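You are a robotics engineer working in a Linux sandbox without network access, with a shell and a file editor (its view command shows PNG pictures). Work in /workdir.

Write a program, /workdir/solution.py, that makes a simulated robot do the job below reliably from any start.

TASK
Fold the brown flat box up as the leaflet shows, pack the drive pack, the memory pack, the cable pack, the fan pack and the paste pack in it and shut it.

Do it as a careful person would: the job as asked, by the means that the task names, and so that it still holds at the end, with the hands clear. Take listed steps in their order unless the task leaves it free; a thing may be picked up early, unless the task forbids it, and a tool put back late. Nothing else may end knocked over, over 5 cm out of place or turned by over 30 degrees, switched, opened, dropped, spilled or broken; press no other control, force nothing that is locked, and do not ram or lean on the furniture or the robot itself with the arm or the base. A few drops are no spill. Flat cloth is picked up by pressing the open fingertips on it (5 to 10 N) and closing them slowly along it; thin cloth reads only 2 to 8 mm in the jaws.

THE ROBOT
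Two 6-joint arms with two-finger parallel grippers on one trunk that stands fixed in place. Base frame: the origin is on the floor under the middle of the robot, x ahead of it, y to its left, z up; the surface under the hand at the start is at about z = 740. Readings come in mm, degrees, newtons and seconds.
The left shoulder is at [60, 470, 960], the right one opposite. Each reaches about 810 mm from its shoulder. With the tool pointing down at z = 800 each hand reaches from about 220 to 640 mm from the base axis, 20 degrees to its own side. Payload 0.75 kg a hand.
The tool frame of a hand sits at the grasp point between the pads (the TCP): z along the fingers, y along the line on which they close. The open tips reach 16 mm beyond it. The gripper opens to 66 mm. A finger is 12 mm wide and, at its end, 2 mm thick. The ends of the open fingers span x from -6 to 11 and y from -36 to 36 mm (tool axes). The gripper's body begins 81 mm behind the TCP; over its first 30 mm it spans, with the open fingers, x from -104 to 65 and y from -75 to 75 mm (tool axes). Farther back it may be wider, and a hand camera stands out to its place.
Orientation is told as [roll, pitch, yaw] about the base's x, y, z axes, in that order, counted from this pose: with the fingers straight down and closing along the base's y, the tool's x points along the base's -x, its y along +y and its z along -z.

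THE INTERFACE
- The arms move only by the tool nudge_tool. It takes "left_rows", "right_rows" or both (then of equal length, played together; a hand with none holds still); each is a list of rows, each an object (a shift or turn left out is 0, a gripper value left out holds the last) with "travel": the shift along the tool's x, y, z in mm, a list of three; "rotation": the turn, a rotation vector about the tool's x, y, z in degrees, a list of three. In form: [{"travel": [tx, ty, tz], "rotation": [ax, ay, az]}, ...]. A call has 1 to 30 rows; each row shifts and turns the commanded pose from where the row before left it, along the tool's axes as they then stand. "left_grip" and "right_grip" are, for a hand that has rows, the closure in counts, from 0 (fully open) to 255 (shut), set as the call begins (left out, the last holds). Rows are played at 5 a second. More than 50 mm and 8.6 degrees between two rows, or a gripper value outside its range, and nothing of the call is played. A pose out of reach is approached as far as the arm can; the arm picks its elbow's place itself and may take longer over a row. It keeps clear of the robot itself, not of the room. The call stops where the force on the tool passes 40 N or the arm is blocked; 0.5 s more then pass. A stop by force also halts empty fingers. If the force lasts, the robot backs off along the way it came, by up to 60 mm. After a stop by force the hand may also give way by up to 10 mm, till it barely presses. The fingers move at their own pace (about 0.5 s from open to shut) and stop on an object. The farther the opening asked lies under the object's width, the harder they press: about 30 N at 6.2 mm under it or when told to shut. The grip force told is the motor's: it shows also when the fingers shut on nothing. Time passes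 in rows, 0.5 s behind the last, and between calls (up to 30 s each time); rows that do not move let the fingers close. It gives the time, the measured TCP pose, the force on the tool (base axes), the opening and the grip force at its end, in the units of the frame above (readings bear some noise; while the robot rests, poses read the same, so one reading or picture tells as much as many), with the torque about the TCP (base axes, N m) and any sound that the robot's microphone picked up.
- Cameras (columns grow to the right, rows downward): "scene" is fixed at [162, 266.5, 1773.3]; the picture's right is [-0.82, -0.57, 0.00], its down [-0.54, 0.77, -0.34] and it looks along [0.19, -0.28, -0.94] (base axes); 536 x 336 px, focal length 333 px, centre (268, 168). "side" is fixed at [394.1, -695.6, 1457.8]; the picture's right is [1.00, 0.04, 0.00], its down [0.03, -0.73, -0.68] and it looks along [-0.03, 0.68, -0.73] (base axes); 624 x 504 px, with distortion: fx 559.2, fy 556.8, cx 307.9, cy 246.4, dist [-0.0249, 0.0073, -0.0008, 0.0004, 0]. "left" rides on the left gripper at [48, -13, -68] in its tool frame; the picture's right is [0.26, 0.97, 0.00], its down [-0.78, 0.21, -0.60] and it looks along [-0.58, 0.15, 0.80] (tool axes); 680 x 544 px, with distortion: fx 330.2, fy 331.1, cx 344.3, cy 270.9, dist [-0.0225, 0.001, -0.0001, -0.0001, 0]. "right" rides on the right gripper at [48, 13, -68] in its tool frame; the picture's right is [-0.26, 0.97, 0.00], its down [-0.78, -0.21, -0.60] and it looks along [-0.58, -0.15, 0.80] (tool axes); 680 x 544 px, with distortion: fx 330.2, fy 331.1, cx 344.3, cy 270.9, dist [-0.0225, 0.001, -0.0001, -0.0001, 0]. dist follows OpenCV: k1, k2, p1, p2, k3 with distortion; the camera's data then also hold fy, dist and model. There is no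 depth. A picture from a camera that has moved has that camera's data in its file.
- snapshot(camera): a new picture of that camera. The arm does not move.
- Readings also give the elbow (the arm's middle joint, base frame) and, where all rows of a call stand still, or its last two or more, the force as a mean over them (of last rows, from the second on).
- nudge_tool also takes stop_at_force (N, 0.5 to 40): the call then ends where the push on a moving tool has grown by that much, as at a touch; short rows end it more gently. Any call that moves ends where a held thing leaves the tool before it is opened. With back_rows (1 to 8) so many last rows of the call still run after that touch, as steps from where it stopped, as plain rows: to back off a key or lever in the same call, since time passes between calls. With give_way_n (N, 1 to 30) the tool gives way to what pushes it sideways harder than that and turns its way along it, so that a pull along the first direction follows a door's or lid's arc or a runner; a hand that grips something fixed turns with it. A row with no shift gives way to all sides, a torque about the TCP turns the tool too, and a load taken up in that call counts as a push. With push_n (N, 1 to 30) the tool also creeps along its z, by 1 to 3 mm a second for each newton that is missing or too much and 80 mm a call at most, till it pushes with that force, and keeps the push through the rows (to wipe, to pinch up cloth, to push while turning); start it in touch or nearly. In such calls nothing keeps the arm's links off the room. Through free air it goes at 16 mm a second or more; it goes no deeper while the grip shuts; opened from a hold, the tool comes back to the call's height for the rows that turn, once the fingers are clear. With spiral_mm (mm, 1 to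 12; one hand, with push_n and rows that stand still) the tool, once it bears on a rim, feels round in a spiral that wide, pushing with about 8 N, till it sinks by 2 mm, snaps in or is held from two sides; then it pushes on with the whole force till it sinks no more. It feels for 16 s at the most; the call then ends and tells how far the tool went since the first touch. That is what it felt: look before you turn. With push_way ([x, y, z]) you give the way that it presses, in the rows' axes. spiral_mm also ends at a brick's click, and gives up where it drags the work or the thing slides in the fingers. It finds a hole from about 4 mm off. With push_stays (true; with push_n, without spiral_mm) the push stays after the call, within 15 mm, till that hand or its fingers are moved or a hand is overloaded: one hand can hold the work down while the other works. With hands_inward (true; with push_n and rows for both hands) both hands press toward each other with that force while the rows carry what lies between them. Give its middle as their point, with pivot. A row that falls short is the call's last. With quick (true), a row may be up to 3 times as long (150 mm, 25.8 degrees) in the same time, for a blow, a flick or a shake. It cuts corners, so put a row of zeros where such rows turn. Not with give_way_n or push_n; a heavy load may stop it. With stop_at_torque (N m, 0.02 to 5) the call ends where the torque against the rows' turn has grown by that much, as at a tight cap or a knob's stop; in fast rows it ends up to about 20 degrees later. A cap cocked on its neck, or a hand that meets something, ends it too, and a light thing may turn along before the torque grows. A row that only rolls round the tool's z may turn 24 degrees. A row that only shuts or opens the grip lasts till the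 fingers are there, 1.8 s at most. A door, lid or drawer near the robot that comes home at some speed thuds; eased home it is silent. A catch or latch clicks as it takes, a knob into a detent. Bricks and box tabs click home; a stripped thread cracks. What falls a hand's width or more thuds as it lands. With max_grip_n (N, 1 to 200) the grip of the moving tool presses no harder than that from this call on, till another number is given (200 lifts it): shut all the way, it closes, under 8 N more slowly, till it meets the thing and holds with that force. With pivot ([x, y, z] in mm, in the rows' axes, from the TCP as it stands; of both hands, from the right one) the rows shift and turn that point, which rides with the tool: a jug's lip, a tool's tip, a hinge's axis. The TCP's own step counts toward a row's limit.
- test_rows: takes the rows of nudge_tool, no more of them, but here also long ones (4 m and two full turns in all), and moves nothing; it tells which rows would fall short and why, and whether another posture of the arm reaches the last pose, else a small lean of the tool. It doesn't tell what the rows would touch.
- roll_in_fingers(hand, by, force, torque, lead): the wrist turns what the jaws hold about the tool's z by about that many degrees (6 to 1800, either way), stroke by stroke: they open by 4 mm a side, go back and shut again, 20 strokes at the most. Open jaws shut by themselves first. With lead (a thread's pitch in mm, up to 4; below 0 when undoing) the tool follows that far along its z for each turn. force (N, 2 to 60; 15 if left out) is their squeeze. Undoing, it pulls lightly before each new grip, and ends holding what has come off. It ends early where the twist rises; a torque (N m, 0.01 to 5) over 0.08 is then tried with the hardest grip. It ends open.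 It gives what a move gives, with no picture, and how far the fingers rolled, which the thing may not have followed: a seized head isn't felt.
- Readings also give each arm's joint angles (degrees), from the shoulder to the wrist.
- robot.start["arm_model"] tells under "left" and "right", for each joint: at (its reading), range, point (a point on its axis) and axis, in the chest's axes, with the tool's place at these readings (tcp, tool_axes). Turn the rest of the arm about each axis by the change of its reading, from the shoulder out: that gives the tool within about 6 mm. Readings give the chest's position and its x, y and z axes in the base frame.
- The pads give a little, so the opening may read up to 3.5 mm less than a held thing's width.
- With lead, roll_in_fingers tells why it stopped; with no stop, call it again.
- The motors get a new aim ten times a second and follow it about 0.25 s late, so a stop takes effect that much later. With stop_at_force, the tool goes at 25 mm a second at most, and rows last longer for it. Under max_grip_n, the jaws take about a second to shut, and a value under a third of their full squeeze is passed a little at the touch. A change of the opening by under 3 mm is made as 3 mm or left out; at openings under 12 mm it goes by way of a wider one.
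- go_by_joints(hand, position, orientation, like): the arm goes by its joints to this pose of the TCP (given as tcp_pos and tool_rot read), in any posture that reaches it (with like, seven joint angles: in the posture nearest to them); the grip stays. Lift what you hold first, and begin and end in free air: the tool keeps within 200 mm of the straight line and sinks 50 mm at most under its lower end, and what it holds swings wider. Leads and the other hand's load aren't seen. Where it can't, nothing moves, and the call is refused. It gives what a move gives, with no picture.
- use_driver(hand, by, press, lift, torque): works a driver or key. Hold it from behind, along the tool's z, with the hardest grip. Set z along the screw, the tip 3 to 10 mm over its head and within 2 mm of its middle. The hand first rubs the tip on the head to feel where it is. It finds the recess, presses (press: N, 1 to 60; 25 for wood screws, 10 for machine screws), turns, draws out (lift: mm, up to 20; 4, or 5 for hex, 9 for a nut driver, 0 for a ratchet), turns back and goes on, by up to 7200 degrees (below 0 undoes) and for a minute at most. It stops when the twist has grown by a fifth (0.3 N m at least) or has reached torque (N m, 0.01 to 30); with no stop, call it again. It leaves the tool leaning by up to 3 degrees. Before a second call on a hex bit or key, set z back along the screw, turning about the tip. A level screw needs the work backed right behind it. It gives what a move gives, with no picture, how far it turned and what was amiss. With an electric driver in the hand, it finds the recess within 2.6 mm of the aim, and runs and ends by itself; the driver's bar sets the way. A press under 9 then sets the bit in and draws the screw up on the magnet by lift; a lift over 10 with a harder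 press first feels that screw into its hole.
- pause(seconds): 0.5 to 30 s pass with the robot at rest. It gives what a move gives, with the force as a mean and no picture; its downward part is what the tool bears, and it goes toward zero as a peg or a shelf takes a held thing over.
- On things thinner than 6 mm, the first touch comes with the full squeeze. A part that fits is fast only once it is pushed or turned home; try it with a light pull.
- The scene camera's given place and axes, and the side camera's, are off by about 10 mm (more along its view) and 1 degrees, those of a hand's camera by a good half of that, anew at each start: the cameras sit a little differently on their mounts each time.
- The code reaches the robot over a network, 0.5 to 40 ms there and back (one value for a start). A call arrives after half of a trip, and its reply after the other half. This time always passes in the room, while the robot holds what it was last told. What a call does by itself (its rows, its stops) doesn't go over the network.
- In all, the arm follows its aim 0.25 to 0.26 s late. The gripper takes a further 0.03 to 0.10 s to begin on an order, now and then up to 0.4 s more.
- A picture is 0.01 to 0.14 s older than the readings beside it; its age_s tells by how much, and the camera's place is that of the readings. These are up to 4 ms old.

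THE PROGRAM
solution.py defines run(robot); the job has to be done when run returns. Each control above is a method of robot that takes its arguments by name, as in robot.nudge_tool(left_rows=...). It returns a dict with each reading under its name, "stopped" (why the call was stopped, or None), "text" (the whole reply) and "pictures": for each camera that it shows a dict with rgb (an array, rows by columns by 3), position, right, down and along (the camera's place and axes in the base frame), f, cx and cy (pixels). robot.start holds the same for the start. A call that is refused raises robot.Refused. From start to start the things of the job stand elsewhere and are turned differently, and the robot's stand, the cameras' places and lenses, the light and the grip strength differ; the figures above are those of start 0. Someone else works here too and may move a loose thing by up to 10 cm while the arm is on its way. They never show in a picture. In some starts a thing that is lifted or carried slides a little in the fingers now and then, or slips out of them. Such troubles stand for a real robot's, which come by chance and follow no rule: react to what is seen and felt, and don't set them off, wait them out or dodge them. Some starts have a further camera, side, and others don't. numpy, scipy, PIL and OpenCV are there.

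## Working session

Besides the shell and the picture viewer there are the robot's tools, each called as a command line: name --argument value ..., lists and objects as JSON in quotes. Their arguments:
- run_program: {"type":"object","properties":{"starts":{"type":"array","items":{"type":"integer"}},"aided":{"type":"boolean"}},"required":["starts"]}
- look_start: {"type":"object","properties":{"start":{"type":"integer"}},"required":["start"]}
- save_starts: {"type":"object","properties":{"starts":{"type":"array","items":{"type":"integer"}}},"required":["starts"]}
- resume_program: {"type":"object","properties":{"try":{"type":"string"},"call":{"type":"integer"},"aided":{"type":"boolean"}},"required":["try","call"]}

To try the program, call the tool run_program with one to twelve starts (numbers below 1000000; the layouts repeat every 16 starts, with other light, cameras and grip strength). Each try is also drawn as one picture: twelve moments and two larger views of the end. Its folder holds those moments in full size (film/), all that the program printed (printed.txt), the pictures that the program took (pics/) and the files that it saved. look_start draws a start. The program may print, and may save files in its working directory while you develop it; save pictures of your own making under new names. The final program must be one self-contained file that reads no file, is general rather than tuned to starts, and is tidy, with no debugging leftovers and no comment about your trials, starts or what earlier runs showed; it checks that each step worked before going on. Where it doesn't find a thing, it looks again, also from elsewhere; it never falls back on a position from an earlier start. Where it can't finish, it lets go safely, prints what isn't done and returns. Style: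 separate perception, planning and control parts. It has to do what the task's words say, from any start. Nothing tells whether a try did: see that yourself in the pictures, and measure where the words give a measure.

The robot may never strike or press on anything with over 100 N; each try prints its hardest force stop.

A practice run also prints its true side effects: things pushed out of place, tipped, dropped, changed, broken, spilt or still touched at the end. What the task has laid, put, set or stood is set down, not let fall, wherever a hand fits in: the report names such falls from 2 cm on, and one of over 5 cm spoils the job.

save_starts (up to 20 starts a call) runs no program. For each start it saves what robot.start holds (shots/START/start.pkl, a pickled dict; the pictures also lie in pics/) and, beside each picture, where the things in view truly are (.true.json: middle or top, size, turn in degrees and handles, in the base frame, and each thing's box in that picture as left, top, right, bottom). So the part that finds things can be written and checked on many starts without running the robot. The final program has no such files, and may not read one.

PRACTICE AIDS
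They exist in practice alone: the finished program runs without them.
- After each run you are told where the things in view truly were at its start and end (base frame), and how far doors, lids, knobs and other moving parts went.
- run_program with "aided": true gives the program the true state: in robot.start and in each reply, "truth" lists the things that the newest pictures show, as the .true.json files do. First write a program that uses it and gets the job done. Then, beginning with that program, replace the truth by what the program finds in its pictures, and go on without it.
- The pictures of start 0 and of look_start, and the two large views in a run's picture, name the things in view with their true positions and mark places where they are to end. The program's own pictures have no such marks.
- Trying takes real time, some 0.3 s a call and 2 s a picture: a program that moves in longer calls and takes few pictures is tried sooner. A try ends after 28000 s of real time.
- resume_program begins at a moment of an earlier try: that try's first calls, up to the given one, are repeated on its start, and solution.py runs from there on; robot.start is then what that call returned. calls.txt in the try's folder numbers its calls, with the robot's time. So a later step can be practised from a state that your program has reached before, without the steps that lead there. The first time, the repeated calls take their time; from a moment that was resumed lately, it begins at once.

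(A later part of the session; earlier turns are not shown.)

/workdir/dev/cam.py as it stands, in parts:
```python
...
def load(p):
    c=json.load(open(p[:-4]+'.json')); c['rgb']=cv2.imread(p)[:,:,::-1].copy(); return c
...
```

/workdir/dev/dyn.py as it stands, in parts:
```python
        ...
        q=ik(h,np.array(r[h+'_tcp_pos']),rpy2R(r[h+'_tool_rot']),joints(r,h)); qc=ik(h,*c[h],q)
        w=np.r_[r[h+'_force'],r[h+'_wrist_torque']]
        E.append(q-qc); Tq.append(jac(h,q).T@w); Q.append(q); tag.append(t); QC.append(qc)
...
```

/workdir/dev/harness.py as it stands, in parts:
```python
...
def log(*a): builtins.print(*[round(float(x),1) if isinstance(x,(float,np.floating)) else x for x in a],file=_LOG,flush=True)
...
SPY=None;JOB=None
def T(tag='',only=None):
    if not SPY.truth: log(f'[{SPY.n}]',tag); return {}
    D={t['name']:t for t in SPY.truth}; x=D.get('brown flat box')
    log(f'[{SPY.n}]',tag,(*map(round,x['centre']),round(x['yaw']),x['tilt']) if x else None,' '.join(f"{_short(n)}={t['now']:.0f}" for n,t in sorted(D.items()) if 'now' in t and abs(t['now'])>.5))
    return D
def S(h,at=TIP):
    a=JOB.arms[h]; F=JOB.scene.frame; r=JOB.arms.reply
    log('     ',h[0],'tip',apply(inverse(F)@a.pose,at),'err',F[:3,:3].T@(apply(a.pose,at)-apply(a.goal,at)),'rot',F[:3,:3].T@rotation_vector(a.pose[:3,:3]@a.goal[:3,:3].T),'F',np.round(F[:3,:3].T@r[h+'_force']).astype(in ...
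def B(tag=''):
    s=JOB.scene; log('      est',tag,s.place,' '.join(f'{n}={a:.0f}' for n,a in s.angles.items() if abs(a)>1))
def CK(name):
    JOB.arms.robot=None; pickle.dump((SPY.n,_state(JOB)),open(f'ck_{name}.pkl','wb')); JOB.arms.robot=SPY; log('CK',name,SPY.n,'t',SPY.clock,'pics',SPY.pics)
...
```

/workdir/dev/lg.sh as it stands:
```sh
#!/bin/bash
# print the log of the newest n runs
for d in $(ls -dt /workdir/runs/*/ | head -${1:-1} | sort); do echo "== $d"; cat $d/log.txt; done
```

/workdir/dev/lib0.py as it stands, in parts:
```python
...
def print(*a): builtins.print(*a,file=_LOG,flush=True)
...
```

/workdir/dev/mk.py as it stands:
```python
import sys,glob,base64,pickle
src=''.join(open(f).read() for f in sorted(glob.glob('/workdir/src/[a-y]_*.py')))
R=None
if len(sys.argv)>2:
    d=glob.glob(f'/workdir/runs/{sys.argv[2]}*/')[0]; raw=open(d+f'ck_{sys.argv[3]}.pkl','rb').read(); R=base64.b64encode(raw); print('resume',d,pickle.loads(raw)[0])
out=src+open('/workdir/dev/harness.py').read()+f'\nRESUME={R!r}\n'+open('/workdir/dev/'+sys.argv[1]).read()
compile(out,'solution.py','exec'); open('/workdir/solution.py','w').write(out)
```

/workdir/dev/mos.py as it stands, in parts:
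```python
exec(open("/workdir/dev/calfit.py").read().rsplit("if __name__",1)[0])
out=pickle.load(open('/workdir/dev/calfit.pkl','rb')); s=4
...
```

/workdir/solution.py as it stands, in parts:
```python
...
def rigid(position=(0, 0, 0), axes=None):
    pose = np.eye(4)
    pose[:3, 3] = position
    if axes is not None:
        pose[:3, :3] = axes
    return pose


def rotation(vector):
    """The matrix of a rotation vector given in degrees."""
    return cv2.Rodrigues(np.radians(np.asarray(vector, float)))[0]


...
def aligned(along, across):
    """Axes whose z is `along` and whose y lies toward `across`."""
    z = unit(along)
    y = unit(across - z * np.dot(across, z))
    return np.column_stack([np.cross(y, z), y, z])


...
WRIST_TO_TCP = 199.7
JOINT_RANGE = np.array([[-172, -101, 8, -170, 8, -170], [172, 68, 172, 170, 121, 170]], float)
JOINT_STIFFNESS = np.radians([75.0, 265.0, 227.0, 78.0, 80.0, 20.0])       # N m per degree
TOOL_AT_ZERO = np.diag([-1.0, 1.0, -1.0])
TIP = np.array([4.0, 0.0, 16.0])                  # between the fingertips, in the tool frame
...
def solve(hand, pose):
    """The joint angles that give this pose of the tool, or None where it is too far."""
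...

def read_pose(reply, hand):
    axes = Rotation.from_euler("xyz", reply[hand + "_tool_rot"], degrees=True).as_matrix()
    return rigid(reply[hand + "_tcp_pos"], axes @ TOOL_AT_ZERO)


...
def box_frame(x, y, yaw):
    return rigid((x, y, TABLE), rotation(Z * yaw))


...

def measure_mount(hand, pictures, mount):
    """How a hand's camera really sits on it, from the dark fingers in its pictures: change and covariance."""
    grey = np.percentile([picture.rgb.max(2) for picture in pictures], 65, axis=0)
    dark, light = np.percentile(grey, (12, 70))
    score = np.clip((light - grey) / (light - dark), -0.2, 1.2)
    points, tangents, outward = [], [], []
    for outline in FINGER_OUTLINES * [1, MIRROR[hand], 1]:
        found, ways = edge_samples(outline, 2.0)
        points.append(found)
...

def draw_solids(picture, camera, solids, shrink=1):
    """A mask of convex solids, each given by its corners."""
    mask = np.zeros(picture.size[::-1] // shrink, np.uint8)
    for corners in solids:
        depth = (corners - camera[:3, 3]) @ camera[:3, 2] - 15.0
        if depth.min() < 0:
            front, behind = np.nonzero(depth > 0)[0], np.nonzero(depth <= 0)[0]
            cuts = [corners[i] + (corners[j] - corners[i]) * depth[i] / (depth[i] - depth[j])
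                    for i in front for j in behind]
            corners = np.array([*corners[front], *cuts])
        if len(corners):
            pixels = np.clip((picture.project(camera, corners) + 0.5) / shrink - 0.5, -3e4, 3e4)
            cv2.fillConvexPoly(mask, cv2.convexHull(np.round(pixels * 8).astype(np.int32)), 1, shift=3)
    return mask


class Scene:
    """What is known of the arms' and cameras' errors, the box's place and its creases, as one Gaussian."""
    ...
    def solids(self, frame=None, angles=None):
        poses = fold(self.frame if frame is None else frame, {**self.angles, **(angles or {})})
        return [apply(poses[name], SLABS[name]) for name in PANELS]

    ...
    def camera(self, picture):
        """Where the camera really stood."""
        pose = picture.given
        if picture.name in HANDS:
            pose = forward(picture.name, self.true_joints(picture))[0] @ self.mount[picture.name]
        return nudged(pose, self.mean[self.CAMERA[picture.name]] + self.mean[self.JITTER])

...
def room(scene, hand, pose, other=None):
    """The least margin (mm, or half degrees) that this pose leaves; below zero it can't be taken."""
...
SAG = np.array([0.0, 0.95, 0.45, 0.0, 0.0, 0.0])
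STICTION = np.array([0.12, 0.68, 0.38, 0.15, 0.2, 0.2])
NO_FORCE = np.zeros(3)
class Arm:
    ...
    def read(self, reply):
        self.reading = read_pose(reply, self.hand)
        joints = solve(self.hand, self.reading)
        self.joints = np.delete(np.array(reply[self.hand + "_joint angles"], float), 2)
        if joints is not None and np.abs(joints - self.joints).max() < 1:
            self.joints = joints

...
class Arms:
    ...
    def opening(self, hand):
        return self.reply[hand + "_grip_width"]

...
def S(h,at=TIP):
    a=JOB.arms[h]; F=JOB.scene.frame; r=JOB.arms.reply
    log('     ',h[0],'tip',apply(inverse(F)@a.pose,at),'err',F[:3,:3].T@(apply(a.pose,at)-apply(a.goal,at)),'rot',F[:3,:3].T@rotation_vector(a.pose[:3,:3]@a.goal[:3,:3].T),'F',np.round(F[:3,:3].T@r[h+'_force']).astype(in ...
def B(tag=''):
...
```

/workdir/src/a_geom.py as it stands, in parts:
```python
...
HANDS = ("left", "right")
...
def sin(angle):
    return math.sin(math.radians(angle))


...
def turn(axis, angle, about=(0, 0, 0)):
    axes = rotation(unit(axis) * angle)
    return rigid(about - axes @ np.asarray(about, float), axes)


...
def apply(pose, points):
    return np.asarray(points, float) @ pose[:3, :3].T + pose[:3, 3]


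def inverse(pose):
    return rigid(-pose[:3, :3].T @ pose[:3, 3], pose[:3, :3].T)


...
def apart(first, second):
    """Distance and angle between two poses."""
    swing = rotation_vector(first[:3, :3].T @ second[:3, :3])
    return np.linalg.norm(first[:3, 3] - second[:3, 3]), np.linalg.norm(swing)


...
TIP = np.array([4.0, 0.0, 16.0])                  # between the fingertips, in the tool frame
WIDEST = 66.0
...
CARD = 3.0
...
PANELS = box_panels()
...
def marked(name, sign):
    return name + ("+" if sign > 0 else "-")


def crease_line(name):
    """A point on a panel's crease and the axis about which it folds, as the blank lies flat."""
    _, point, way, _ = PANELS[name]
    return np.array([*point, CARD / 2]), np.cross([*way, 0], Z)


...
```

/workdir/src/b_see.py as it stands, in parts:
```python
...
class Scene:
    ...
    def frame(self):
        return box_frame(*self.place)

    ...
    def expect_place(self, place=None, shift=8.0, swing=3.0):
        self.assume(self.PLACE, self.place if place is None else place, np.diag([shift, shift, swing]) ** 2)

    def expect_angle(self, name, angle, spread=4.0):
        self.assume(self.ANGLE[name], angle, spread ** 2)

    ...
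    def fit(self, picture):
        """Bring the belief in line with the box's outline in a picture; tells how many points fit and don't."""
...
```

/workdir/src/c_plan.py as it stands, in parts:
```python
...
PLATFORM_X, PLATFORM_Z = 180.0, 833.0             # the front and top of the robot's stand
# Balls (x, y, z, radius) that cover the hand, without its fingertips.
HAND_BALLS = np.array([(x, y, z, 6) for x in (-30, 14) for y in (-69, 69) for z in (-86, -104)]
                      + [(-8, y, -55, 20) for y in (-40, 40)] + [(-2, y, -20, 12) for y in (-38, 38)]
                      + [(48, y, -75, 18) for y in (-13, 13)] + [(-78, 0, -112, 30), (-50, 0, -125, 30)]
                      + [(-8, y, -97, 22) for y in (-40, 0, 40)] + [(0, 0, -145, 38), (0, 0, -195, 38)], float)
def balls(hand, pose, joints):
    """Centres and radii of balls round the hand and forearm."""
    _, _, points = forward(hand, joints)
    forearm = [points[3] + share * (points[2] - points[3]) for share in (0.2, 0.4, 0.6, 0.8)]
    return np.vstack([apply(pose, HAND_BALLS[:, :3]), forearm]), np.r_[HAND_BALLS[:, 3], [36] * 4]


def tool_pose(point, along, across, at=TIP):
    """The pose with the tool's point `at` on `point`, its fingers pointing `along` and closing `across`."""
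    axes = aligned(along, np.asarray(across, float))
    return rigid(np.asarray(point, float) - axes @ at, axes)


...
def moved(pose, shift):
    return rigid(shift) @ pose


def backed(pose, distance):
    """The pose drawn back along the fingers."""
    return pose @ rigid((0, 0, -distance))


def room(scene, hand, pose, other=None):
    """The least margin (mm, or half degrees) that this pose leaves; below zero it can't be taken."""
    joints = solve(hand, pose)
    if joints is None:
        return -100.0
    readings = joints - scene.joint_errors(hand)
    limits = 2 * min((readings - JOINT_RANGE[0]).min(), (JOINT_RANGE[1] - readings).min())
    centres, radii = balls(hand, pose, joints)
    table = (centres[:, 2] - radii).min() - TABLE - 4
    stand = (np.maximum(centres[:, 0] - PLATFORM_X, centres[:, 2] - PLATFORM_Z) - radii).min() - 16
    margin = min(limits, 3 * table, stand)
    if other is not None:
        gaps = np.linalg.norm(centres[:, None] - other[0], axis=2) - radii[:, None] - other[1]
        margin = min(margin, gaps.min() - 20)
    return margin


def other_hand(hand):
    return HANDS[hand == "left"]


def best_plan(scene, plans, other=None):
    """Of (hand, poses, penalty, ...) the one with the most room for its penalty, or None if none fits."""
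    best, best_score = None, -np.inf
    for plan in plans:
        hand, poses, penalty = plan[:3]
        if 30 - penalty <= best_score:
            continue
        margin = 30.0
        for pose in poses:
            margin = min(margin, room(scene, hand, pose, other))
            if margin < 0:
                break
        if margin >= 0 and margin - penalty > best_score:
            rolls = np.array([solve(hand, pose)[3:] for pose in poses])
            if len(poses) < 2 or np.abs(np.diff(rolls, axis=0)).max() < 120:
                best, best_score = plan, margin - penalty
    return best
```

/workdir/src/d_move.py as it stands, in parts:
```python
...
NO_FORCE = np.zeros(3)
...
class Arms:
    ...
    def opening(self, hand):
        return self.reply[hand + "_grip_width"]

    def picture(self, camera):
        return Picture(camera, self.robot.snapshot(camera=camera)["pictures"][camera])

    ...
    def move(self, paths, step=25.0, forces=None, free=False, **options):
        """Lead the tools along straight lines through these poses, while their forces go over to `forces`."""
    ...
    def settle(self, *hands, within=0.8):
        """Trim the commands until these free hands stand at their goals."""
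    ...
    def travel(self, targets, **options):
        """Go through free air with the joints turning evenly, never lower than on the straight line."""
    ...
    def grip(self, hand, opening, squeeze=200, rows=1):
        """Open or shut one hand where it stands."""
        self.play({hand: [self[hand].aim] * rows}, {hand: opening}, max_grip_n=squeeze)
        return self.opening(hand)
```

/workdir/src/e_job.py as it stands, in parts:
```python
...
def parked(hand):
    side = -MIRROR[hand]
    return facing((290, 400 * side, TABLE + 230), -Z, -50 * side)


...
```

View /workdir/runs/014_start5/film/11_165s.png

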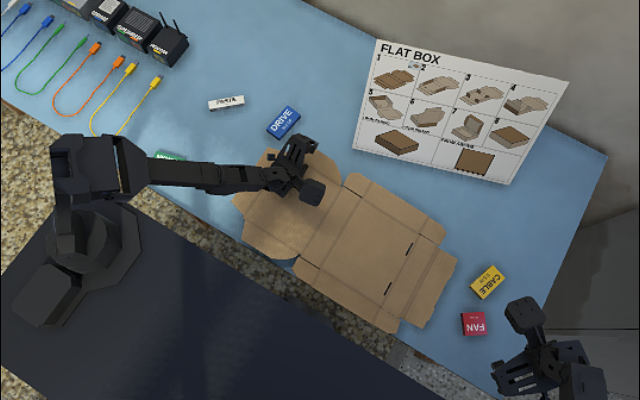

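```bash
cd /workdir/dev
cat > dry.py <<'E'
"""dry.py [start]: run solution.py against a perfect kinematic robot whose pictures show the program's own belief"""
import sys,os,pickle,numpy as np,cv2
os.makedirs('/tmp/dry',exist_ok=True); os.chdir('/tmp/dry')
G={'__name__':'sol'}; exec(compile(open('/workdir/solution.py').read(),'solution.py','exec'),G)
from scipy.spatial.transform import Rotation as Rot
st=pickle.load(open(f'/workdir/shots/{sys.argv[1] if len(sys.argv)>1 else 5}/start.pkl','rb'))
class Fake:
    class Refused(Exception): pass
    def __init__(s):
        s.start=st; s.P={h:G['read_pose'](st,h) for h in G['HANDS']}; s.w={h:66. for h in s.P}; s.t=0; s.sync=G['RESUME'] is not None
        s.M={h:G['inverse'](s.P[h])@G['Picture'](h,st['pictures'][h]).given for h in s.P}
    def fix(s):
        if s.sync:
            s.sync=False; A=pickle.loads(G['base64'].b64decode(G['RESUME']))[1]
            for h in s.P: s.P[h]=A['arm'][h]['aim'].copy(); s.w[h]=A['arms']['reply'][h+'_grip_width']
    def q(s,h):
        q=G['solve'](h,s.P[h]); return q+G['SAG']-G['STICTION']*G['JOB'].arms[h].way
    def reply(s):
        r={'clock':s.t,'text':'clock','stopped':None}
        for h in s.P:
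            q=s.q(h); P=G['forward'](h,q)[0]
            r.update({h+'_tcp_pos':P[:3,3].tolist(),h+'_tool_rot':Rot.from_matrix(P[:3,:3]@G['TOOL_AT_ZERO']).as_euler('xyz',degrees=True).tolist(),h+'_force':[0,0,0],h+'_wrist_torque':[0,0,0],h+'_grip_width':s.w[h],h+'_gripper_force':0,h+'_joint angles':np.insert(q,2,0).tolist()})
        return r
    def nudge_tool(s,**k):
        s.fix()
        for h in s.P:
            for r in k.get(h+'_rows',[]):
                assert np.linalg.norm(r['travel'])<=50 and np.linalg.norm(r['rotation'])<=8.6
                s.P[h]=G['nudged'](s.P[h],np.r_[r['travel'],r['rotation']]); q=G['solve'](h,s.P[h])
                if q is None or (q<G['JOINT_RANGE'][0]-5).any() or (q>G['JOINT_RANGE'][1]+5).any(): G['log']('DRY: row out of range',h,q)
            if h+'_grip' in k:
                w=66*(1-k[h+'_grip']/255); s.w[h]=w if w>1 else G.get('DRYW',lambda w:1.5)(s.w[h])
        s.t+=.5+.2*max(len(k.get(h+'_rows',[])) for h in s.P); return s.reply()
    def go_by_joints(s,hand,position,orientation,like=None):
        s.fix(); s.P[hand]=G['read_pose']({hand+'_tcp_pos':position,hand+'_tool_rot':orientation},hand); s.t+=2; return s.reply()
    def pause(s,seconds): s.fix(); s.t+=seconds; return s.reply()
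    def snapshot(s,camera):
        s.fix(); d=dict(st['pictures'][camera]); sc=G['JOB'].scene
        if camera in s.P:
            C=G['forward'](camera,s.q(camera))[0]@s.M[camera]; d.update(position=C[:3,3],right=C[:3,0],down=C[:3,1],along=C[:3,2])
        if camera in s.P or 'scene' in sc.tones:
            p=G['Picture'](camera,d); m=G['draw_solids'](p,sc.camera(p),sc.solids()); t,c=sc.tones.get(camera,(-.12,.15))
            col=lambda f:np.array([100+155*f,100,100-155*f]); d['rgb']=np.where(m[...,None]>0,col(c),col(t)).astype(np.uint8)
        return {'pictures':{camera:d},'text':''}
G['run'](Fake()); G['_LOG'].close(); L=open('log.txt').read().split('\n')
print('\n'.join(l for l in L if len(sys.argv)>2 or not l.startswith(('     ','[','cal ')) or 'File' in l))
E
cat > pl.py <<'E'
import sys,pickle,glob,os
os.chdir('/tmp'); exec(''.join(open(f).read() for f in sorted(glob.glob('/workdir/src/[a-y]_*.py'))))
np.set_printoptions(precision=0,suppress=True,linewidth=200)
st=pickle.load(open('/workdir/shots/5/start.pkl','rb')); sc=Scene(st)
E
cat > /tmp/p1.py <<'E'
exec(open('/workdir/dev/pl.py').read())
def pinch_pose(F,point,out,tilt,lean,flip,at):
    out=np.array(out,float); ax=np.cross(out,Z)
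    A=rotation(ax*tilt)@rotation(out*lean)@aligned(-Z,out*flip)
    return F@rigid(np.array(point,float)-A@at,A)
F=box_frame(406,-84,2)
for l in (10,20,30):
  for f in(1,-1):
    print(l,f,[(round(room(sc,'right',p)),solve('right',p)) for p in [pinch_pose(F,(93.5,0,3+z),X,t,l,f,np.array([4,-33*f,16])) for z,t in((60,-2),(0,24),(0,48))]])
E
python3 /tmp/p1.py | sed 's/array//g'; python3 dry.py 5
```

```text
10 1 [(8, ([ 36.,  64.,  31.,  10.,  81., 123.])), (38, ([ 42.,  49.,  74., -13.,  33., 137.])), (19, ([  48.,   45.,   92.,  -92.,   24., -146.]))]
10 -1 [(3, ([ 37.,  67.,  25.,   9.,  84., -56.])), (37, ([ 43.,  50.,  72., -13.,  34., -42.])), (23, ([ 49.,  46.,  90., -89.,  25.,  32.]))]
20 1 [(23, ([ 33.,  57.,  47.,  19.,  68., 115.])), (28, ([ 38.,  47.,  80.,   7.,  22., 116.])), (14, ([  44.,   44.,   97., -130.,   17., -111.]))]
20 -1 [(21, ([ 34.,  58.,  44.,  19.,  70., -63.])), (30, ([ 39.,  47.,  79.,   6.,  23., -62.])), (17, ([  45.,   44.,   96., -126.,   16.,   66.]))]
30 1 [(29, ([ 30.,  53.,  57.,  32.,  60., 105.])), (21, ([35., 47., 85., 46., 19., 76.])), (-20, ([  40.,   44.,  100., -180.,   19.,  -66.]))]
30 -1 [(28, ([ 31.,  54.,  55.,  31.,  61., -74.])), (22, ([  36.,   46.,   84.,   44.,   19., -101.])), (-15, ([  41.,   44.,  100., -177.,   18.,  112.]))]
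plan left 0 -1 18 9 0
slip 9 1.5 0
slip 12 1.5 0
slip 15 1.5 0
slip 18 1.5 0
slip 22 1.5 0
slip 27 1.5 0
plan right 40 1 18 13 0
plan right 0 -1 18 6 0
plan right 0 1 18 12 0
plan left 0 1 18 12 6
```

```bash
cd /workdir/dev; cat > x3.py <<'E'
def astride(panel_pose,name,along,reach,angle,lean,flip,at=TIP,aside=0.0):
    """A tool pose at a crease: the tool lies as a panel folded by `angle` would, pointing at the crease,
    with its point `at` that far from the crease and `aside` toward the panel's outer face."""
    point,axis=crease_line(name); out=np.array([*PANELS[name][2],0.])
    upright=tool_pose(point+along*axis+reach*Z+aside*out,rotation(out*lean)@-Z,out*flip,at)
    return panel_pose@turn(axis,angle-90,point)@upright
def prise_pose(F,name,height,tilt,lean,flip,w=WIDEST,inside=8.):
    point,axis=crease_line(name); out=np.array([*PANELS[name][2],0.])
    foot=point-inside*out+Z*(CARD/2+height+4*abs(sin(lean)))
    at=TIP-Y*flip*w/2
    return F@turn(axis,tilt,foot)@tool_pose(foot,rotation(out*lean)@-Z,out*flip,at)
def side(j,s,tau=15,top=50,over=140,carry=None):
    sc,A=j.scene,j.arms; name=marked('side',s)
    pl=best_plan(sc,[(h,[prise_pose(sc.frame,name,z,t,l,f) for z,t in((60,-2),(0,-2),(0,16),(0,32),(0,top))],abs(l),l,f) for h in HANDS for l in range(-20,21,5) for f in(1,-1)])
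    h,P,_,lean,flip=pl; log('prise',h,lean,flip)
    o=other_hand(h)
    if apart(A[o].goal,parked(o))[0]>20: A.travel({o:parked(o)})
    A.travel({h:P[0]}); sc.expect_place(); sc.fit(A.picture(h))
    A.move({h:prise_pose(sc.frame,name,8,-2,lean,flip)},free=True); A.settle(h); at=A[h].contact=TIP-Y*flip*30
    A.move({h:prise_pose(sc.frame,name,0,-2,lean,flip)},step=4,forces={h:-Z*8}); S(h,at)
    w=A.grip(h,0,7,4)
    A.move({h:[prise_pose(sc.frame,name,0,t,lean,flip,w-t/12) for t in np.linspace(-2,top,9)[1:]]},step=6); S(h,at); T(f'lifted {w}')
    A.grip(h,66); A.move({h:moved(A[h].goal,Z*5)},forces={h:NO_FORCE}); T('open')
    def fork(l,f): return [astride(sc.frame,name,0,r,a,l,f,aside=x) for r,a,x in((60,90-tau,22),(12,90-tau,22),(12,90-tau,12))]+[astride(sc.frame,name,0,17,a,l,f) for a in np.linspace(90-tau,over,6)[1:]]
    pl=best_plan(sc,[(h,fork(l,flip),abs(l)*.5,l) for l in range(-30,31,5)])
    if pl is None: log('no fork'); return
    _,P,_,lean=pl; log('fork',lean)
    A.move({h:[moved(A[h].goal,Z*30),P[0]]},free=True); sc.expect_angle(name,24,8); sc.expect_place(); log(sc.fit(A.picture(h))); B(); T(); P=fork(lean,flip)
    A.move({h:P[:3]},step=15,free=True); A.settle(h,within=1.5); T('in'); A[h].contact=TIP
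    A.grip(h,0,20,4); S(h); T('shut'); A.picture(h)
    A.move({h:P[3:]},step=10); S(h); T('over')
    A.move({h:astride(sc.frame,name,0,19,82,lean,flip)},step=12); T('back')
    if carry is not None:
        A.move({h:astride(box_frame(*carry),name,0,19,82,lean,flip)},step=15); A.settle(h,within=2); sc.expect_place(carry); T('carried')
    A.grip(h,30); A.move({h:backed(A[h].goal,70)},free=True); A.grip(h,66); sc.expect_place(); sc.expect_angle(name,79,6); log(sc.fit(A.picture(h))); B(); T('off')
def main(j):
    side(j,-1,carry=(375,-84,0)); CK('s1'); side(j,1,carry=(400,-30,0)); CK('s2')
E
python3 mk.py x3.py 013 cal; python3 dry.py 5
```

```text
resume /workdir/runs/013_start5/ 21
prise right 0 -1
no fork
CK s1 31 t 17.5 pics 1
prise right 20 -1
no fork
CK s2 39 t 33.2 pics 2
```

```bash
cd /workdir/dev; cat > /tmp/p1.py <<'E'
exec(open('/workdir/dev/pl.py').read()); exec(open('/workdir/dev/x3.py').read())
def rm(h,p):
    q=solve(h,p)
    if q is None: return 'x'
    c,r=balls(h,p,q)
    return (round(room(sc,h,p)),*q[[1,3,4,5]].round().astype(int).tolist(),'t%d'%((c[:,2]-r).min()-740),'s%d'%((np.maximum(c[:,0]-180,c[:,2]-833)-r).min()))
for F,n in((box_frame(406,-84,2),'side-'),(box_frame(375,-84,0),'side+')):
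 for l in (-30,-15,0,15,30):
  for f in(-1,):
    print(n,l,f,[rm('right',astride(F,n,0,r,a,l,f,aside=x)) for r,a,x in((12,75,22),(17,90,0),(17,120,0),(17,140,0))])
E
python3 /tmp/p1.py | sed "s/'//g"
```

```text
side- -30 -1 [(-15, 28, 141, 10, 1, t12, s1), (31, 29, 62, 23, 80, t34, s51), (17, 42, 51, 58, 100, t9, s103), (-44, 54, 52, 79, 109, t-10, s123)]
side- -15 -1 [(-14, 28, -21, 14, 168, t17, s2), (34, 31, 18, 32, 126, t39, s50), (30, 45, 34, 67, 116, t13, s105), (-34, 59, 40, 90, 120, t-7, s127)]
side- 0 -1 [(-15, 32, -23, 37, 172, t20, s0), (33, 35, 0, 49, 145, t42, s49), (34, 51, 21, 81, 127, t16, s106), (-29, 68, 31, 105, 127, t-5, s124)]
side- 15 -1 [(-16, 40, -23, 59, 173, t20, s0), (32, 43, -8, 69, 153, t42, s48), (16, 60, 11, 98, 133, t16, s106), x]
side- 30 -1 [(-16, 50, -23, 80, 172, t18, s0), (28, 54, -14, 89, 155, t40, s47), (-13, 75, 3, 120, 135, t14, s87), x]
side+ -30 -1 [x, x, (-4, 70, -39, 88, -17, t9, s98), (-44, 68, -56, 81, 7, t-10, s60)]
side+ -15 -1 [x, x, (27, 55, -38, 62, -11, t13, s118), (-34, 55, -63, 60, 18, t-7, s66)]
side+ 0 -1 [x, (20, 58, 0, 72, -47, t42, s161), (37, 45, -39, 39, -10, t16, s115), (-29, 47, -80, 42, 33, t-5, s67)]
side+ 15 -1 [(-4, 70, 21, 84, -57, t20, s143), (36, 50, 15, 54, -59, t42, s177), (18, 40, -39, 17, -11, t16, s118), (-28, 43, -114, 29, 63, t-5, s68)]
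side+ 30 -1 [(14, 61, 36, 67, -71, t18, s159), (43, 47, 38, 43, -81, t40, s179), (-12, 39, 121, 6, -176, t14, s129), (-32, 42, -162, 30, 103, t-6, s84)]
```

```bash
cd /workdir/dev; python3 - <<'E'
p='/workdir/src/c_plan.py'; s=open(p).read()
s=s.replace('''# Balls (x, y, z, radius) that cover the hand, without its fingertips.
HAND_BALLS = np.array([(x, y, z, 6) for x in (-30, 14) for y in (-69, 69) for z in (-86, -104)]
                      + [(-8, y, -55, 20) for y in (-40, 40)] + [(-2, y, -20, 12) for y in (-38, 38)]
''','''# Balls (x, y, z, radius) that cover the hand; the first four are the open fingers, without their tips.
HAND_BALLS = np.array([(-8, y, -55, 20) for y in (-40, 40)] + [(-2, y, -20, 12) for y in (-38, 38)]
                      + [(x, y, z, 6) for x in (-30, 14) for y in (-69, 69) for z in (-86, -104)]
''').replace("table = (centres[:, 2] - radii).min()","table = (centres[:, 2] - radii)[4:].min()")
s=s.replace("if 30 - penalty","if 20 - penalty").replace("margin = 30.0","margin = 20.0")
open(p,'w').write(s)
s=open('x3.py').read()
a=s.index("    def fork(l,f)"); b=s.index("    A.move({h:P[3:]}")
s=s[:a]+'''    def fork(l,f): return [astride(sc.frame,name,0,r,90,l,f,aside=x) for r,x in((12,27),(20,12),(24,0))]+[astride(sc.frame,name,0,22,a,l,f) for a in np.linspace(90,over,6)[1:]]
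    pl=best_plan(sc,[(h,fork(l,flip),abs(l-lean)*.5,l) for l in range(-30,31,5)])
    if pl is None: log('no fork'); return
    A.move({h:[prise_pose(sc.frame,name,5,t,lean,flip) for t in(30,15,0)]},free=True)
    _,P,_,lean=pl; log('fork',lean)
    A.move({h:P[0]},free=True); A.settle(h,within=1.5); T('in'); A[h].contact=TIP
    A.grip(h,0,12,4); S(h); T('shut')
    for p in P[1:3]: A.move({h:p},step=4); S(h); T('raise')
    A.grip(h,0,25); A.picture(h)
'''+s[b:]
s=s.replace(',19,82,',',23,82,').replace('top=50','top=54')
open('x3.py','w').write(s)
E
python3 mk.py x3.py 013 cal; python3 dry.py 5
```

```text
resume /workdir/runs/013_start5/ 21
prise right 0 -1
fork -5
(85, 0)
CK s1 45 t 33.5 pics 3
prise right 10 -1
fork 10
 line 925, in run
    try: main(j)
  File "solution.py", line 967, in main
    side(j,-1,carry=(375,-84,0)); CK('s1'); side(j,1,carry=(400,-30,0)); CK('s2')
  File "solution.py", line 964, in side
    A.move({h:astride(box_frame(*carry),name,0,23,82,lean,flip)},step=15); A.settle(h,within=2); sc.expect_place(carry); T('carried')
    ~~~~~~^^^^^^^^^^^^^^^^^^^^^^^^^^^^^^^^^^^^^^^^^^^^^^^^^^^^^^^^^^^^^^^
  File "solution.py", line 798, in move
    joints = [arm.true_joints if free else arm.joints_for(arm.goal)] + [arm.joints_for(pose) for pose in poses]
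  File "solution.py", line 701, in joints_for
    raise Failed(f"the {self.hand} hand can't reach far enough")
sol.Failed: the right hand can't reach far enough
```

```bash
cd /workdir/dev; sed -i 's/side(j,1,carry=(400,-30,0))/side(j,1)/' x3.py; python3 mk.py x3.py 013 cal; python3 dry.py 5 | tail -3
```

```text
resume /workdir/runs/013_start5/ 21
(126, 0)
CK s2 66 t 63.7 pics 6
```

resume_program --try "013_start5" --call 21 --aided true

```text
start 5: the program ran to its end; ended at 78 s after 28 calls; force stops 0; side effects: none; picture: runs/015_start5/film.png
truly, at the start (base frame, mm): brown flat box middle [406.0, -84.0, 741.0], turned 2.0 degrees; drive pack middle [571.0, 293.0, 748.0], turned -98.0 degrees; brown flat box inside top [406.0, -83.0, 743.0], turned 2.0 degrees; memory pack middle [321.0, 487.0, 748.0], turned -166.0 degrees; cable pack middle [466.0, -355.0, 749.0], turned 71.0 degrees; fan pack middle [361.0, -370.0, 749.0], turned 34.0 degrees; paste pack middle [540.0, 454.0, 749.0], turned -137.0 degrees; brown flat box left side middle [278.0, -89.0, 741.0], turned to 0.0 degrees (shut 90.0, open 0.0); brown flat box back wall middle [402.0, 29.0, 741.0], turned to -0.0 degrees (shut 90.0, open 0.0); brown flat box left back ear middle [274.0, 23.0, 741.0], turned to 0.0 degrees (shut 90.0, open 0.0); brown flat box front wall middle [411.0, -198.0, 741.0], turned to -0.0 degrees (shut 90.0, open 0.0); brown flat box left front ear middle [283.0, -202.0, 741.0], turned to -0.0 degrees (shut 90.0, open 0.0); brown flat box wall top middle [412.0, -227.0, 741.0], turned to -0.0 degrees (shut 90.0, open 0.0); brown flat box left lid wing middle [280.0, 136.0, 741.0], turned to 0.0 degrees (shut 90.0, open 0.0); brown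 flat box lid middle [398.0, 137.0, 741.0], turned to 0.0 degrees (shut 90.0, open 0.0); brown flat box inner wall middle [413.0, -257.0, 741.0], turned to -0.0 degrees (shut 90.0, open 0.0)
truly, at the end (base frame, mm): brown flat box middle [412.0, -79.0, 742.0], turned 2.0 degrees; drive pack middle [571.0, 293.0, 748.0], turned -98.0 degrees; brown flat box inside top [412.0, -77.0, 743.0], turned 2.0 degrees; memory pack middle [321.0, 487.0, 748.0], turned -166.0 degrees; cable pack middle [466.0, -355.0, 749.0], turned 71.0 degrees; fan pack middle [361.0, -370.0, 749.0], turned 34.0 degrees; paste pack middle [540.0, 454.0, 749.0], turned -137.0 degrees; brown flat box right side middle [540.0, -74.0, 742.0], turned to 0.0 degrees (shut 90.0, open 0.0); brown flat box right front ear middle [544.0, -186.0, 742.0], turned to 0.0 degrees (shut 90.0, open 0.0); brown flat box right back ear middle [536.0, 38.0, 742.0], turned to 0.0 degrees (shut 90.0, open 0.0); brown flat box front wall middle [417.0, -192.0, 742.0], turned to 0.1 degrees (shut 90.0, open 0.0); brown flat box back wall middle [408.0, 34.0, 742.0], turned to -0.0 degrees (shut 90.0, open 0.0); brown flat box wall top middle [418.0, -222.0, 742.0], turned to 0.0 degrees (shut 90.0, open 0.0); brown flat box inner wall middle [419.0, -252.0, 742.0], turned to -0.0 degrees (shut 90.0, open 0.0); brown flat box left side middle [284.0, -84.0, 745.0], turned to 7.2 degrees (shut 90.0, open 0.0); brown flat box right lid wing middle [521.0, 150.0, 742.0], turned to 0.0 degrees (shut 90.0, open 0.0)
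truly, parts that move: brown flat box left side turns from 90 (shut) to 0 (open) degrees: 0 at the start, 0 to 7.2 on the way, 7.2 at the end; brown flat box back wall turns from 90 (shut) to 0 (open) degrees: -0 at the start, -0 to -0 on the way, -0 at the end; brown flat box left back ear turns from 90 (shut) to 0 (open) degrees: 0 at the start, 0 to 0 on the way, 0 at the end; brown flat box front wall turns from 90 (shut) to 0 (open) degrees: -0 at the start, -0 to 0.1 on the way, 0.1 at the end; brown flat box left front ear turns from 90 (shut) to 0 (open) degrees: -0 at the start, -0 to -0 on the way, 0 at the end; brown flat box wall top turns from 90 (shut) to 0 (open) degrees: -0 at the start, -0 to -0 on the way, 0 at the end; brown flat box left lid wing turns from 90 (shut) to 0 (open) degrees: 0 at the start, 0 to 0 on the way, 0 at the end; brown flat box lid turns from 90 (shut) to 0 (open) degrees: 0 at the start, 0 to 0 on the way, 0 at the end
```

```bash
/workdir/dev/lg.sh
```

```text
== /workdir/runs/015_start5/
prise right 0 -1
      r tip [-96.9  -1.7   2. ] err [-0.4 -1.7 -0.9] rot [-0.3  0.3 -0.4] F [ 0  1 12] w 65.6 0.2
      r tip [-91.4  -4.4  -9.8] err [  0.2  -4.4 -10.1] rot [-0.9 -0.3  0.1] F [-10  -8   3] w 22.4 0.1
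[31] lifted 58.0 (404, -85, 742, 2, 0) -side=7
[33] open (411, -79, 741, 2, 0) -side=7
fork -5
[35] in (412, -79, 742, 2, 0) -side=7
      r tip [-127.7   -1.6   13.5] err [ 0.8 -1.6 -0. ] rot [ 0.1 -0.1 -0.1] F [ 4  5 -5] w 0.0 0.0
[36] shut (412, -79, 742, 2, 0) -side=7
      r tip [-113.4   -0.4   22.7] err [ 0.1 -0.4  1.2] rot [ 0.4  0.2 -0.1] F [-1 -2 -3] w 0.0 0.0
[37] raise (412, -79, 742, 2, 0) -side=7
      r tip [-102.5    0.8   26.2] err [-1.   0.8  0.7] rot [ 0.5  0.2 -0. ] F [-5 -6  2] w 0.0 0.1
[38] raise (412, -79, 742, 2, 0) -side=7
      r tip [-83.3  -1.4  15.2] err [ 1.4 -1.4 -0.4] rot [ 0.1 -0.  -0.4] F [-10  -8   3] w 0.0 0.1
[41] over (412, -79, 742, 2, 0) -side=7
[42] back (412, -79, 742, 2, 0) -side=7
[43] carried (412, -79, 742, 2, 0) -side=7
(27, 1)
      est  [372.3 -81.1   3. ] side-=77
[47] off (412, -79, 742, 2, 0) -side=7
CK s1 47 t 71.7 pics 3
prise right 10 -1
Traceback (most recent call last):
  File "solution.py", line 925, in run
    try: main(j)
         ~~~~^^^
  File "solution.py", line 967, in main
    side(j,-1,carry=(375,-84,0)); CK('s1'); side(j,1); CK('s2')
                                            ~~~~^^^^^
  File "solution.py", line 947, in side
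    A.move({h:prise_pose(sc.frame,name,8,-2,lean,flip)},free=True); A.settle(h); at=A[h].contact=TIP-Y*flip*30
    ~~~~~~^^^^^^^^^^^^^^^^^^^^^^^^^^^^^^^^^^^^^^^^^^^^^^^^^^^^^^^^
  File "solution.py", line 798, in move
    joints = [arm.true_joints if free else arm.joints_for(arm.goal)] + [arm.joints_for(pose) for pose in poses]
                                                                        ~~~~~~~~~~~~~~^^^^^^
  File "solution.py", line 701, in joints_for
    raise Failed(f"the {self.hand} hand can't reach far enough")
<run_path>.Failed: the right hand can't reach far enough
```

```bash
cd /workdir/dev; python3 - <<'E'
s=open('x3.py').read(); s=s[:s.index('def side(')]
open('xc.py','w').write(s)
open('x4.py','w').write(s+'''
TN={'side-':'left side','side+':'right side','wing-':'left lid wing','wing+':'right lid wing','flap':'lid flap','inner':'inner wall'}
def trial(j,name,press,sq,t0=-2,leans=(0,),hands=HANDS,tilts=range(6,55,8),along=0,inside=8):
    sc,A=j.scene,j.arms; ax=crease_line(name)[1]; out=np.array([*PANELS[name][2],0.])
    F=lambda: sc.frame@rigid(np.abs(ax)*along)
    pl=best_plan(sc,[(h,[prise_pose(F(),name,z,t,l,f) for z,t in((60,-2),(0,-2),(0,16),(0,32),(0,54))],abs(l),l,f) for h in hands for l in leans for f in(1,-1)])
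    if pl is None: log('noplan',name); return
    h,P,_,lean,flip=pl; log(name,h,lean,flip,'press',press,'sq',sq,'t0',t0)
    o=other_hand(h)
    if apart(A[o].goal,parked(o))[0]>20: A.travel({o:parked(o)})
    A.travel({h:P[0]}); sc.expect_place(); sc.fit(A.picture(h))
    A.move({h:prise_pose(F(),name,8,t0,lean,flip,inside=inside)},free=True); A.settle(h); A[h].contact=TIP-Y*flip*30
    A.move({h:prise_pose(F(),name,0,t0,lean,flip,inside=inside)},step=4,forces={h:-Z*press}); o=[]
    def rec():
        if not SPY.truth: return
        D={t['name']:t for t in SPY.truth}; x=D['brown flat box']; Fr=box_frame(*x['centre'][:2],x['yaw']); w=A.opening(h)
        a=apply(inverse(Fr)@A[h].pose,TIP-Y*flip*w/2)-crease_line(name)[0]
        o.append('%.0f/%.1f/a%.1f,%.1f/F%.0f/g%.0f'%(D.get('brown flat box '+TN[name],{'now':-9})['now'],w,a@out,a[2]+1.5,A.reply[h+'_force'][2],A.reply[h+'_gripper_force']))
    rec(); w=A.grip(h,0,sq,4); rec()
    for t in tilts:
        A.move({h:prise_pose(F(),name,0,t,lean,flip,w-max(t,0)/12,inside=inside)},step=6); rec()
        if A.opening(h)<w-15: break
    log('  ',' '.join(o))
    A.move({h:moved(A[h].goal,Z*1)},forces={h:NO_FORCE}); A.grip(h,66); A.move({h:moved(A[h].goal,Z*70)})
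def main(j):
    trial(j,'side-',8,7)
    trial(j,'wing-',8,7,-4,along=240)
    trial(j,'wing+',13,7,-3,along=240)
    trial(j,'flap',8,12,-3)
    trial(j,'side+',13,7,-4,leans=(20,))
    trial(j,'inner',5,5,-4)
''')
E
python3 mk.py x4.py 013 cal; python3 dry.py 5 | tail -8
```

```text
resume /workdir/runs/013_start5/ 21
wing+ left 0 1 press 13 sq 7 t0 -3
   
flap left 0 -1 press 8 sq 12 t0 -3
   
noplan side+
inner right 0 1 press 5 sq 5 t0 -4
   
```

resume_program --try "013_start5" --call 21 --aided true

```text
start 5: the program ran to its end; ended at 127 s after 60 calls; force stops 0; side effects: none; picture: runs/016_start5/film.png
truly, at the start (base frame, mm): brown flat box middle [406.0, -84.0, 741.0], turned 2.0 degrees; drive pack middle [571.0, 293.0, 748.0], turned -98.0 degrees; brown flat box inside top [406.0, -83.0, 743.0], turned 2.0 degrees; memory pack middle [321.0, 487.0, 748.0], turned -166.0 degrees; cable pack middle [466.0, -355.0, 749.0], turned 71.0 degrees; fan pack middle [361.0, -370.0, 749.0], turned 34.0 degrees; paste pack middle [540.0, 454.0, 749.0], turned -137.0 degrees; brown flat box left side middle [278.0, -89.0, 741.0], turned to 0.0 degrees (shut 90.0, open 0.0); brown flat box back wall middle [402.0, 29.0, 741.0], turned to -0.0 degrees (shut 90.0, open 0.0); brown flat box left back ear middle [274.0, 23.0, 741.0], turned to 0.0 degrees (shut 90.0, open 0.0); brown flat box front wall middle [411.0, -198.0, 741.0], turned to -0.0 degrees (shut 90.0, open 0.0); brown flat box left front ear middle [283.0, -202.0, 741.0], turned to -0.0 degrees (shut 90.0, open 0.0); brown flat box wall top middle [412.0, -227.0, 741.0], turned to -0.0 degrees (shut 90.0, open 0.0); brown flat box left lid wing middle [280.0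, 136.0, 741.0], turned to 0.0 degrees (shut 90.0, open 0.0); brown flat box lid middle [398.0, 137.0, 741.0], turned to 0.0 degrees (shut 90.0, open 0.0); brown flat box inner wall middle [413.0, -257.0, 741.0], turned to -0.0 degrees (shut 90.0, open 0.0)
truly, at the end (base frame, mm): brown flat box middle [415.0, -73.0, 742.0], turned 3.0 degrees; drive pack middle [571.0, 293.0, 748.0], turned -98.0 degrees; brown flat box inside top [415.0, -71.0, 743.0], turned 3.0 degrees; memory pack middle [321.0, 487.0, 748.0], turned -166.0 degrees; cable pack middle [466.0, -355.0, 749.0], turned 71.0 degrees; fan pack middle [361.0, -370.0, 749.0], turned 34.0 degrees; paste pack middle [540.0, 454.0, 749.0], turned -137.0 degrees; brown flat box inner wall middle [423.0, -245.0, 742.0], turned to 0.1 degrees (shut 90.0, open 0.0); brown flat box wall top middle [422.0, -216.0, 742.0], turned to -0.0 degrees (shut 90.0, open 0.0); brown flat box front wall middle [421.0, -186.0, 742.0], turned to -0.0 degrees (shut 90.0, open 0.0); brown flat box left front ear middle [293.0, -191.0, 742.0], turned to 0.0 degrees (shut 90.0, open 0.0); brown flat box right front ear middle [549.0, -179.0, 742.0], turned to 0.0 degrees (shut 90.0, open 0.0); brown flat box left side middle [287.0, -79.0, 742.0], turned to 1.8 degrees (shut 90.0, open 0.0); brown flat box right side middle [543.0, -67.0, 742.0], turned to 0.0 degrees (shut 90.0, open 0.0); brown flat box lid flap middle [400.0, 249.0, 752.0], turned to 27.3 degrees (shut 90.0, open 0.0); brown flat box back wall middle [410.0, 40.0, 742.0], turned to 0.0 degrees (shut 90.0, open 0.0)
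truly, parts that move: brown flat box left side turns from 90 (shut) to 0 (open) degrees: 0 at the start, 0 to 17.8 on the way, 1.8 at the end; brown flat box back wall turns from 90 (shut) to 0 (open) degrees: -0 at the start, -0 to -0 on the way, 0 at the end; brown flat box left back ear turns from 90 (shut) to 0 (open) degrees: 0 at the start, 0 to 0 on the way, 0 at the end; brown flat box front wall turns from 90 (shut) to 0 (open) degrees: -0 at the start, -0 to -0 on the way, -0 at the end; brown flat box left front ear turns from 90 (shut) to 0 (open) degrees: -0 at the start, -0 to -0 on the way, 0 at the end; brown flat box wall top turns from 90 (shut) to 0 (open) degrees: -0 at the start, -0 to -0 on the way, -0 at the end; brown flat box left lid wing turns from 90 (shut) to 0 (open) degrees: 0 at the start, 0 to 0.1 on the way, 0.1 at the end; brown flat box lid turns from 90 (shut) to 0 (open) degrees: 0 at the start, 0 to 0 on the way, 0 at the end
```

```bash
/workdir/dev/lg.sh
```

```text
== /workdir/runs/016_start5/
side- right 0 -1 press 8 sq 7 t0 -2
   0/65.6/a-5.9,2.1/F11/g0 0/58.0/a-5.1,1.9/F11/g8 9/56.8/a-3.7,2.2/F12/g4 18/56.2/a-3.9,2.4/F12/g8 2/42.6/a-1.0,3.0/F6/g0
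noplan wing-
wing+ left 0 1 press 13 sq 7 t0 -3
   0/65.2/a-6.4,1.2/F20/g0 0/51.6/a-4.0,1.2/F23/g7 11/50.8/a-6.1,1.7/F7/g5 0/33.4/a-5.6,1.7/F8/g0
flap left 0 -1 press 8 sq 12 t0 -3
   0/65.6/a-4.7,1.8/F17/g0 0/46.8/a-2.1,1.5/F17/g9 11/46.4/a-1.3,1.7/F18/g10 19/46.0/a-1.3,1.8/F17/g10 28/45.6/a-1.3,2.0/F17/g9 34/42.4/a1.2,2.4/F15/g10 42/42.2/a1.0,2.5/F17/g9 50/42.0/a0.2,2.8/F17/g10 58/41.6/a1.0,3.1/F19/g9
noplan side+
inner right 0 1 press 5 sq 5 t0 -4
   -0/66.0/a-8.9,3.2/F14/g0 0/48.8/a6.8,1.8/F15/g4 0/28.2/a6.2,1.9/F2/g0
```

```bash
cd /workdir/dev; python3 - <<'E'
s=open('x4.py').read()
s=s.replace("    rec(); w=A.grip(h,0,sq,4); rec()\n","    rec(); w=A.grip(h,0,5,4); rec()\n")
s=s.replace("""w-max(t,0)/12,inside=inside)},step=6); rec()
        if A.opening(h)<w-15: break""","""w-max(t,0)/12,inside=inside)},step=6,openings={h:w-sq-(3.1 if t>25 else 0)},max_grip_n=200); rec()
        if A.reply[h+'_gripper_force']<1.5: break""")
s=s.replace("tilts=range(6,55,8)","tilts=(3,12,24,34,44,54)").replace("log('  ',' '.join(o))","log('  ',' '.join(o))")
s=s[:s.index('def main')]+'''def main(j):
    log([(w,j.arms.grip('left',w)) for w in(60,50,30,10,66)])
    trial(j,'side-',12,2.5,inside=9)
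    trial(j,'wing+',12,2,along=240,inside=10)
    trial(j,'flap',8,2,inside=10)
    trial(j,'side+',12,3,leans=(15,20,25),along=-30,inside=9)
    trial(j,'inner',12,2.5,inside=9)
'''
open('x4.py','w').write(s)
E
python3 mk.py x4.py 013 cal; python3 dry.py 5 | grep -v '^ *$'| tail -8
```

```text
resume /workdir/runs/013_start5/ 21
side- right 0 -1 press 12 sq 2.5 t0 -2
wing+ left 0 1 press 12 sq 2 t0 -2
flap left 0 -1 press 8 sq 2 t0 -2
side+ right 15 -1 press 12 sq 3 t0 -2
inner right 0 1 press 12 sq 2.5 t0 -2
```

resume_program --try "013_start5" --call 21 --aided true

```text
start 5: the program ran to its end; ended at 142 s after 73 calls; force stops 0; side effects: none; picture: runs/017_start5/film.png
truly, at the start (base frame, mm): brown flat box middle [406.0, -84.0, 741.0], turned 2.0 degrees; drive pack middle [571.0, 293.0, 748.0], turned -98.0 degrees; brown flat box inside top [406.0, -83.0, 743.0], turned 2.0 degrees; memory pack middle [321.0, 487.0, 748.0], turned -166.0 degrees; cable pack middle [466.0, -355.0, 749.0], turned 71.0 degrees; fan pack middle [361.0, -370.0, 749.0], turned 34.0 degrees; paste pack middle [540.0, 454.0, 749.0], turned -137.0 degrees; brown flat box left side middle [278.0, -89.0, 741.0], turned to 0.0 degrees (shut 90.0, open 0.0); brown flat box back wall middle [402.0, 29.0, 741.0], turned to -0.0 degrees (shut 90.0, open 0.0); brown flat box left back ear middle [274.0, 23.0, 741.0], turned to 0.0 degrees (shut 90.0, open 0.0); brown flat box front wall middle [411.0, -198.0, 741.0], turned to -0.0 degrees (shut 90.0, open 0.0); brown flat box left front ear middle [283.0, -202.0, 741.0], turned to -0.0 degrees (shut 90.0, open 0.0); brown flat box wall top middle [412.0, -227.0, 741.0], turned to -0.0 degrees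 (shut 90.0, open 0.0); brown flat box left lid wing middle [280.0, 136.0, 741.0], turned to 0.0 degrees (shut 90.0, open 0.0); brown flat box lid middle [398.0, 137.0, 741.0], turned to 0.0 degrees (shut 90.0, open 0.0); brown flat box inner wall middle [413.0, -257.0, 741.0], turned to -0.0 degrees (shut 90.0, open 0.0)
truly, at the end (base frame, mm): brown flat box middle [411.0, -76.0, 742.0], turned 2.0 degrees; drive pack middle [571.0, 293.0, 748.0], turned -98.0 degrees; brown flat box inside top [411.0, -74.0, 743.0], turned 2.0 degrees; memory pack middle [321.0, 487.0, 748.0], turned -166.0 degrees; cable pack middle [466.0, -355.0, 749.0], turned 71.0 degrees; fan pack middle [361.0, -370.0, 749.0], turned 34.0 degrees; paste pack middle [540.0, 454.0, 749.0], turned -137.0 degrees; brown flat box inner wall middle [418.0, -248.0, 742.0], turned to 0.3 degrees (shut 90.0, open 0.0); brown flat box wall top middle [417.0, -219.0, 742.0], turned to 0.3 degrees (shut 90.0, open 0.0); brown flat box front wall middle [415.0, -189.0, 742.0], turned to -0.0 degrees (shut 90.0, open 0.0); brown flat box left front ear middle [288.0, -193.0, 744.0], turned to -0.0 degrees (shut 90.0, open 0.0); brown flat box right front ear middle [543.0, -183.0, 742.0], turned to 0.0 degrees (shut 90.0, open 0.0); brown flat box left side middle [283.0, -81.0, 744.0], turned to 5.9 degrees (shut 90.0, open 0.0); brown flat box right side middle [539.0, -71.0, 742.0], turned to 1.2 degrees (shut 90.0, open 0.0); brown flat box back wall middle [407.0, 37.0, 742.0], turned to 0.0 degrees (shut 90.0, open 0.0); brown flat box lid flap middle [399.0, 249.0, 742.0], turned to 0.7 degrees (shut 90.0, open 0.0)
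truly, parts that move: brown flat box left side turns from 90 (shut) to 0 (open) degrees: 0 at the start, 0 to 16.6 on the way, 5.9 at the end; brown flat box back wall turns from 90 (shut) to 0 (open) degrees: -0 at the start, -0 to -0 on the way, 0 at the end; brown flat box left back ear turns from 90 (shut) to 0 (open) degrees: 0 at the start, 0 to 0 on the way, 0 at the end; brown flat box front wall turns from 90 (shut) to 0 (open) degrees: -0 at the start, -0.1 to -0 on the way, -0 at the end; brown flat box left front ear turns from 90 (shut) to 0 (open) degrees: -0 at the start, -0 to -0 on the way, -0 at the end; brown flat box wall top turns from 90 (shut) to 0 (open) degrees: -0 at the start, -0 to 14.7 on the way, 0.3 at the end; brown flat box left lid wing turns from 90 (shut) to 0 (open) degrees: 0 at the start, 0 to 0 on the way, 0 at the end; brown flat box lid turns from 90 (shut) to 0 (open) degrees: 0 at the start, 0 to 0 on the way, 0 at the end
```

```bash
/workdir/dev/lg.sh
```

```text
== /workdir/runs/017_start5/
[(60, 60.0), (50, 50.0), (30, 30.0), (10, 10.0), (66, 66.0)]
side- right 0 -1 press 12 sq 2.5 t0 -2
   0/65.6/a-6.0,2.0/F22/g0 0/58.8/a-5.0,2.0/F18/g6 6/58.6/a-5.3,1.9/F20/g5 17/58.0/a-5.6,2.3/F21/g3 6/55.6/a-6.0,2.6/F19/g0
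wing+ left 0 1 press 12 sq 2 t0 -2
   0/66.0/a-13.9,1.3/F19/g0 0/58.6/a-12.2,1.1/F18/g6 8/58.2/a-12.4,1.6/F4/g5 0/56.4/a-13.7,1.8/F5/g0
flap left 0 -1 press 8 sq 2 t0 -2
   0/65.2/a-5.6,1.6/F10/g0 0/50.2/a-5.0,1.7/F8/g5 1/48.2/a-4.5,1.6/F9/g0
side+ right 15 -1 press 12 sq 3 t0 -2
   0/66.0/a-8.4,2.3/F18/g0 0/61.8/a-8.2,2.5/F18/g3 1/57.6/a-8.0,2.7/F6/g0
inner right 0 1 press 12 sq 2.5 t0 -2
   0/65.6/a-8.1,1.5/F20/g0 -0/58.2/a-7.5,1.5/F17/g7 3/58.0/a-7.4,1.8/F17/g6 8/57.6/a-7.6,1.8/F18/g6 14/57.2/a-7.7,1.9/F20/g2 0/50.2/a-3.8,2.0/F19/g0
```

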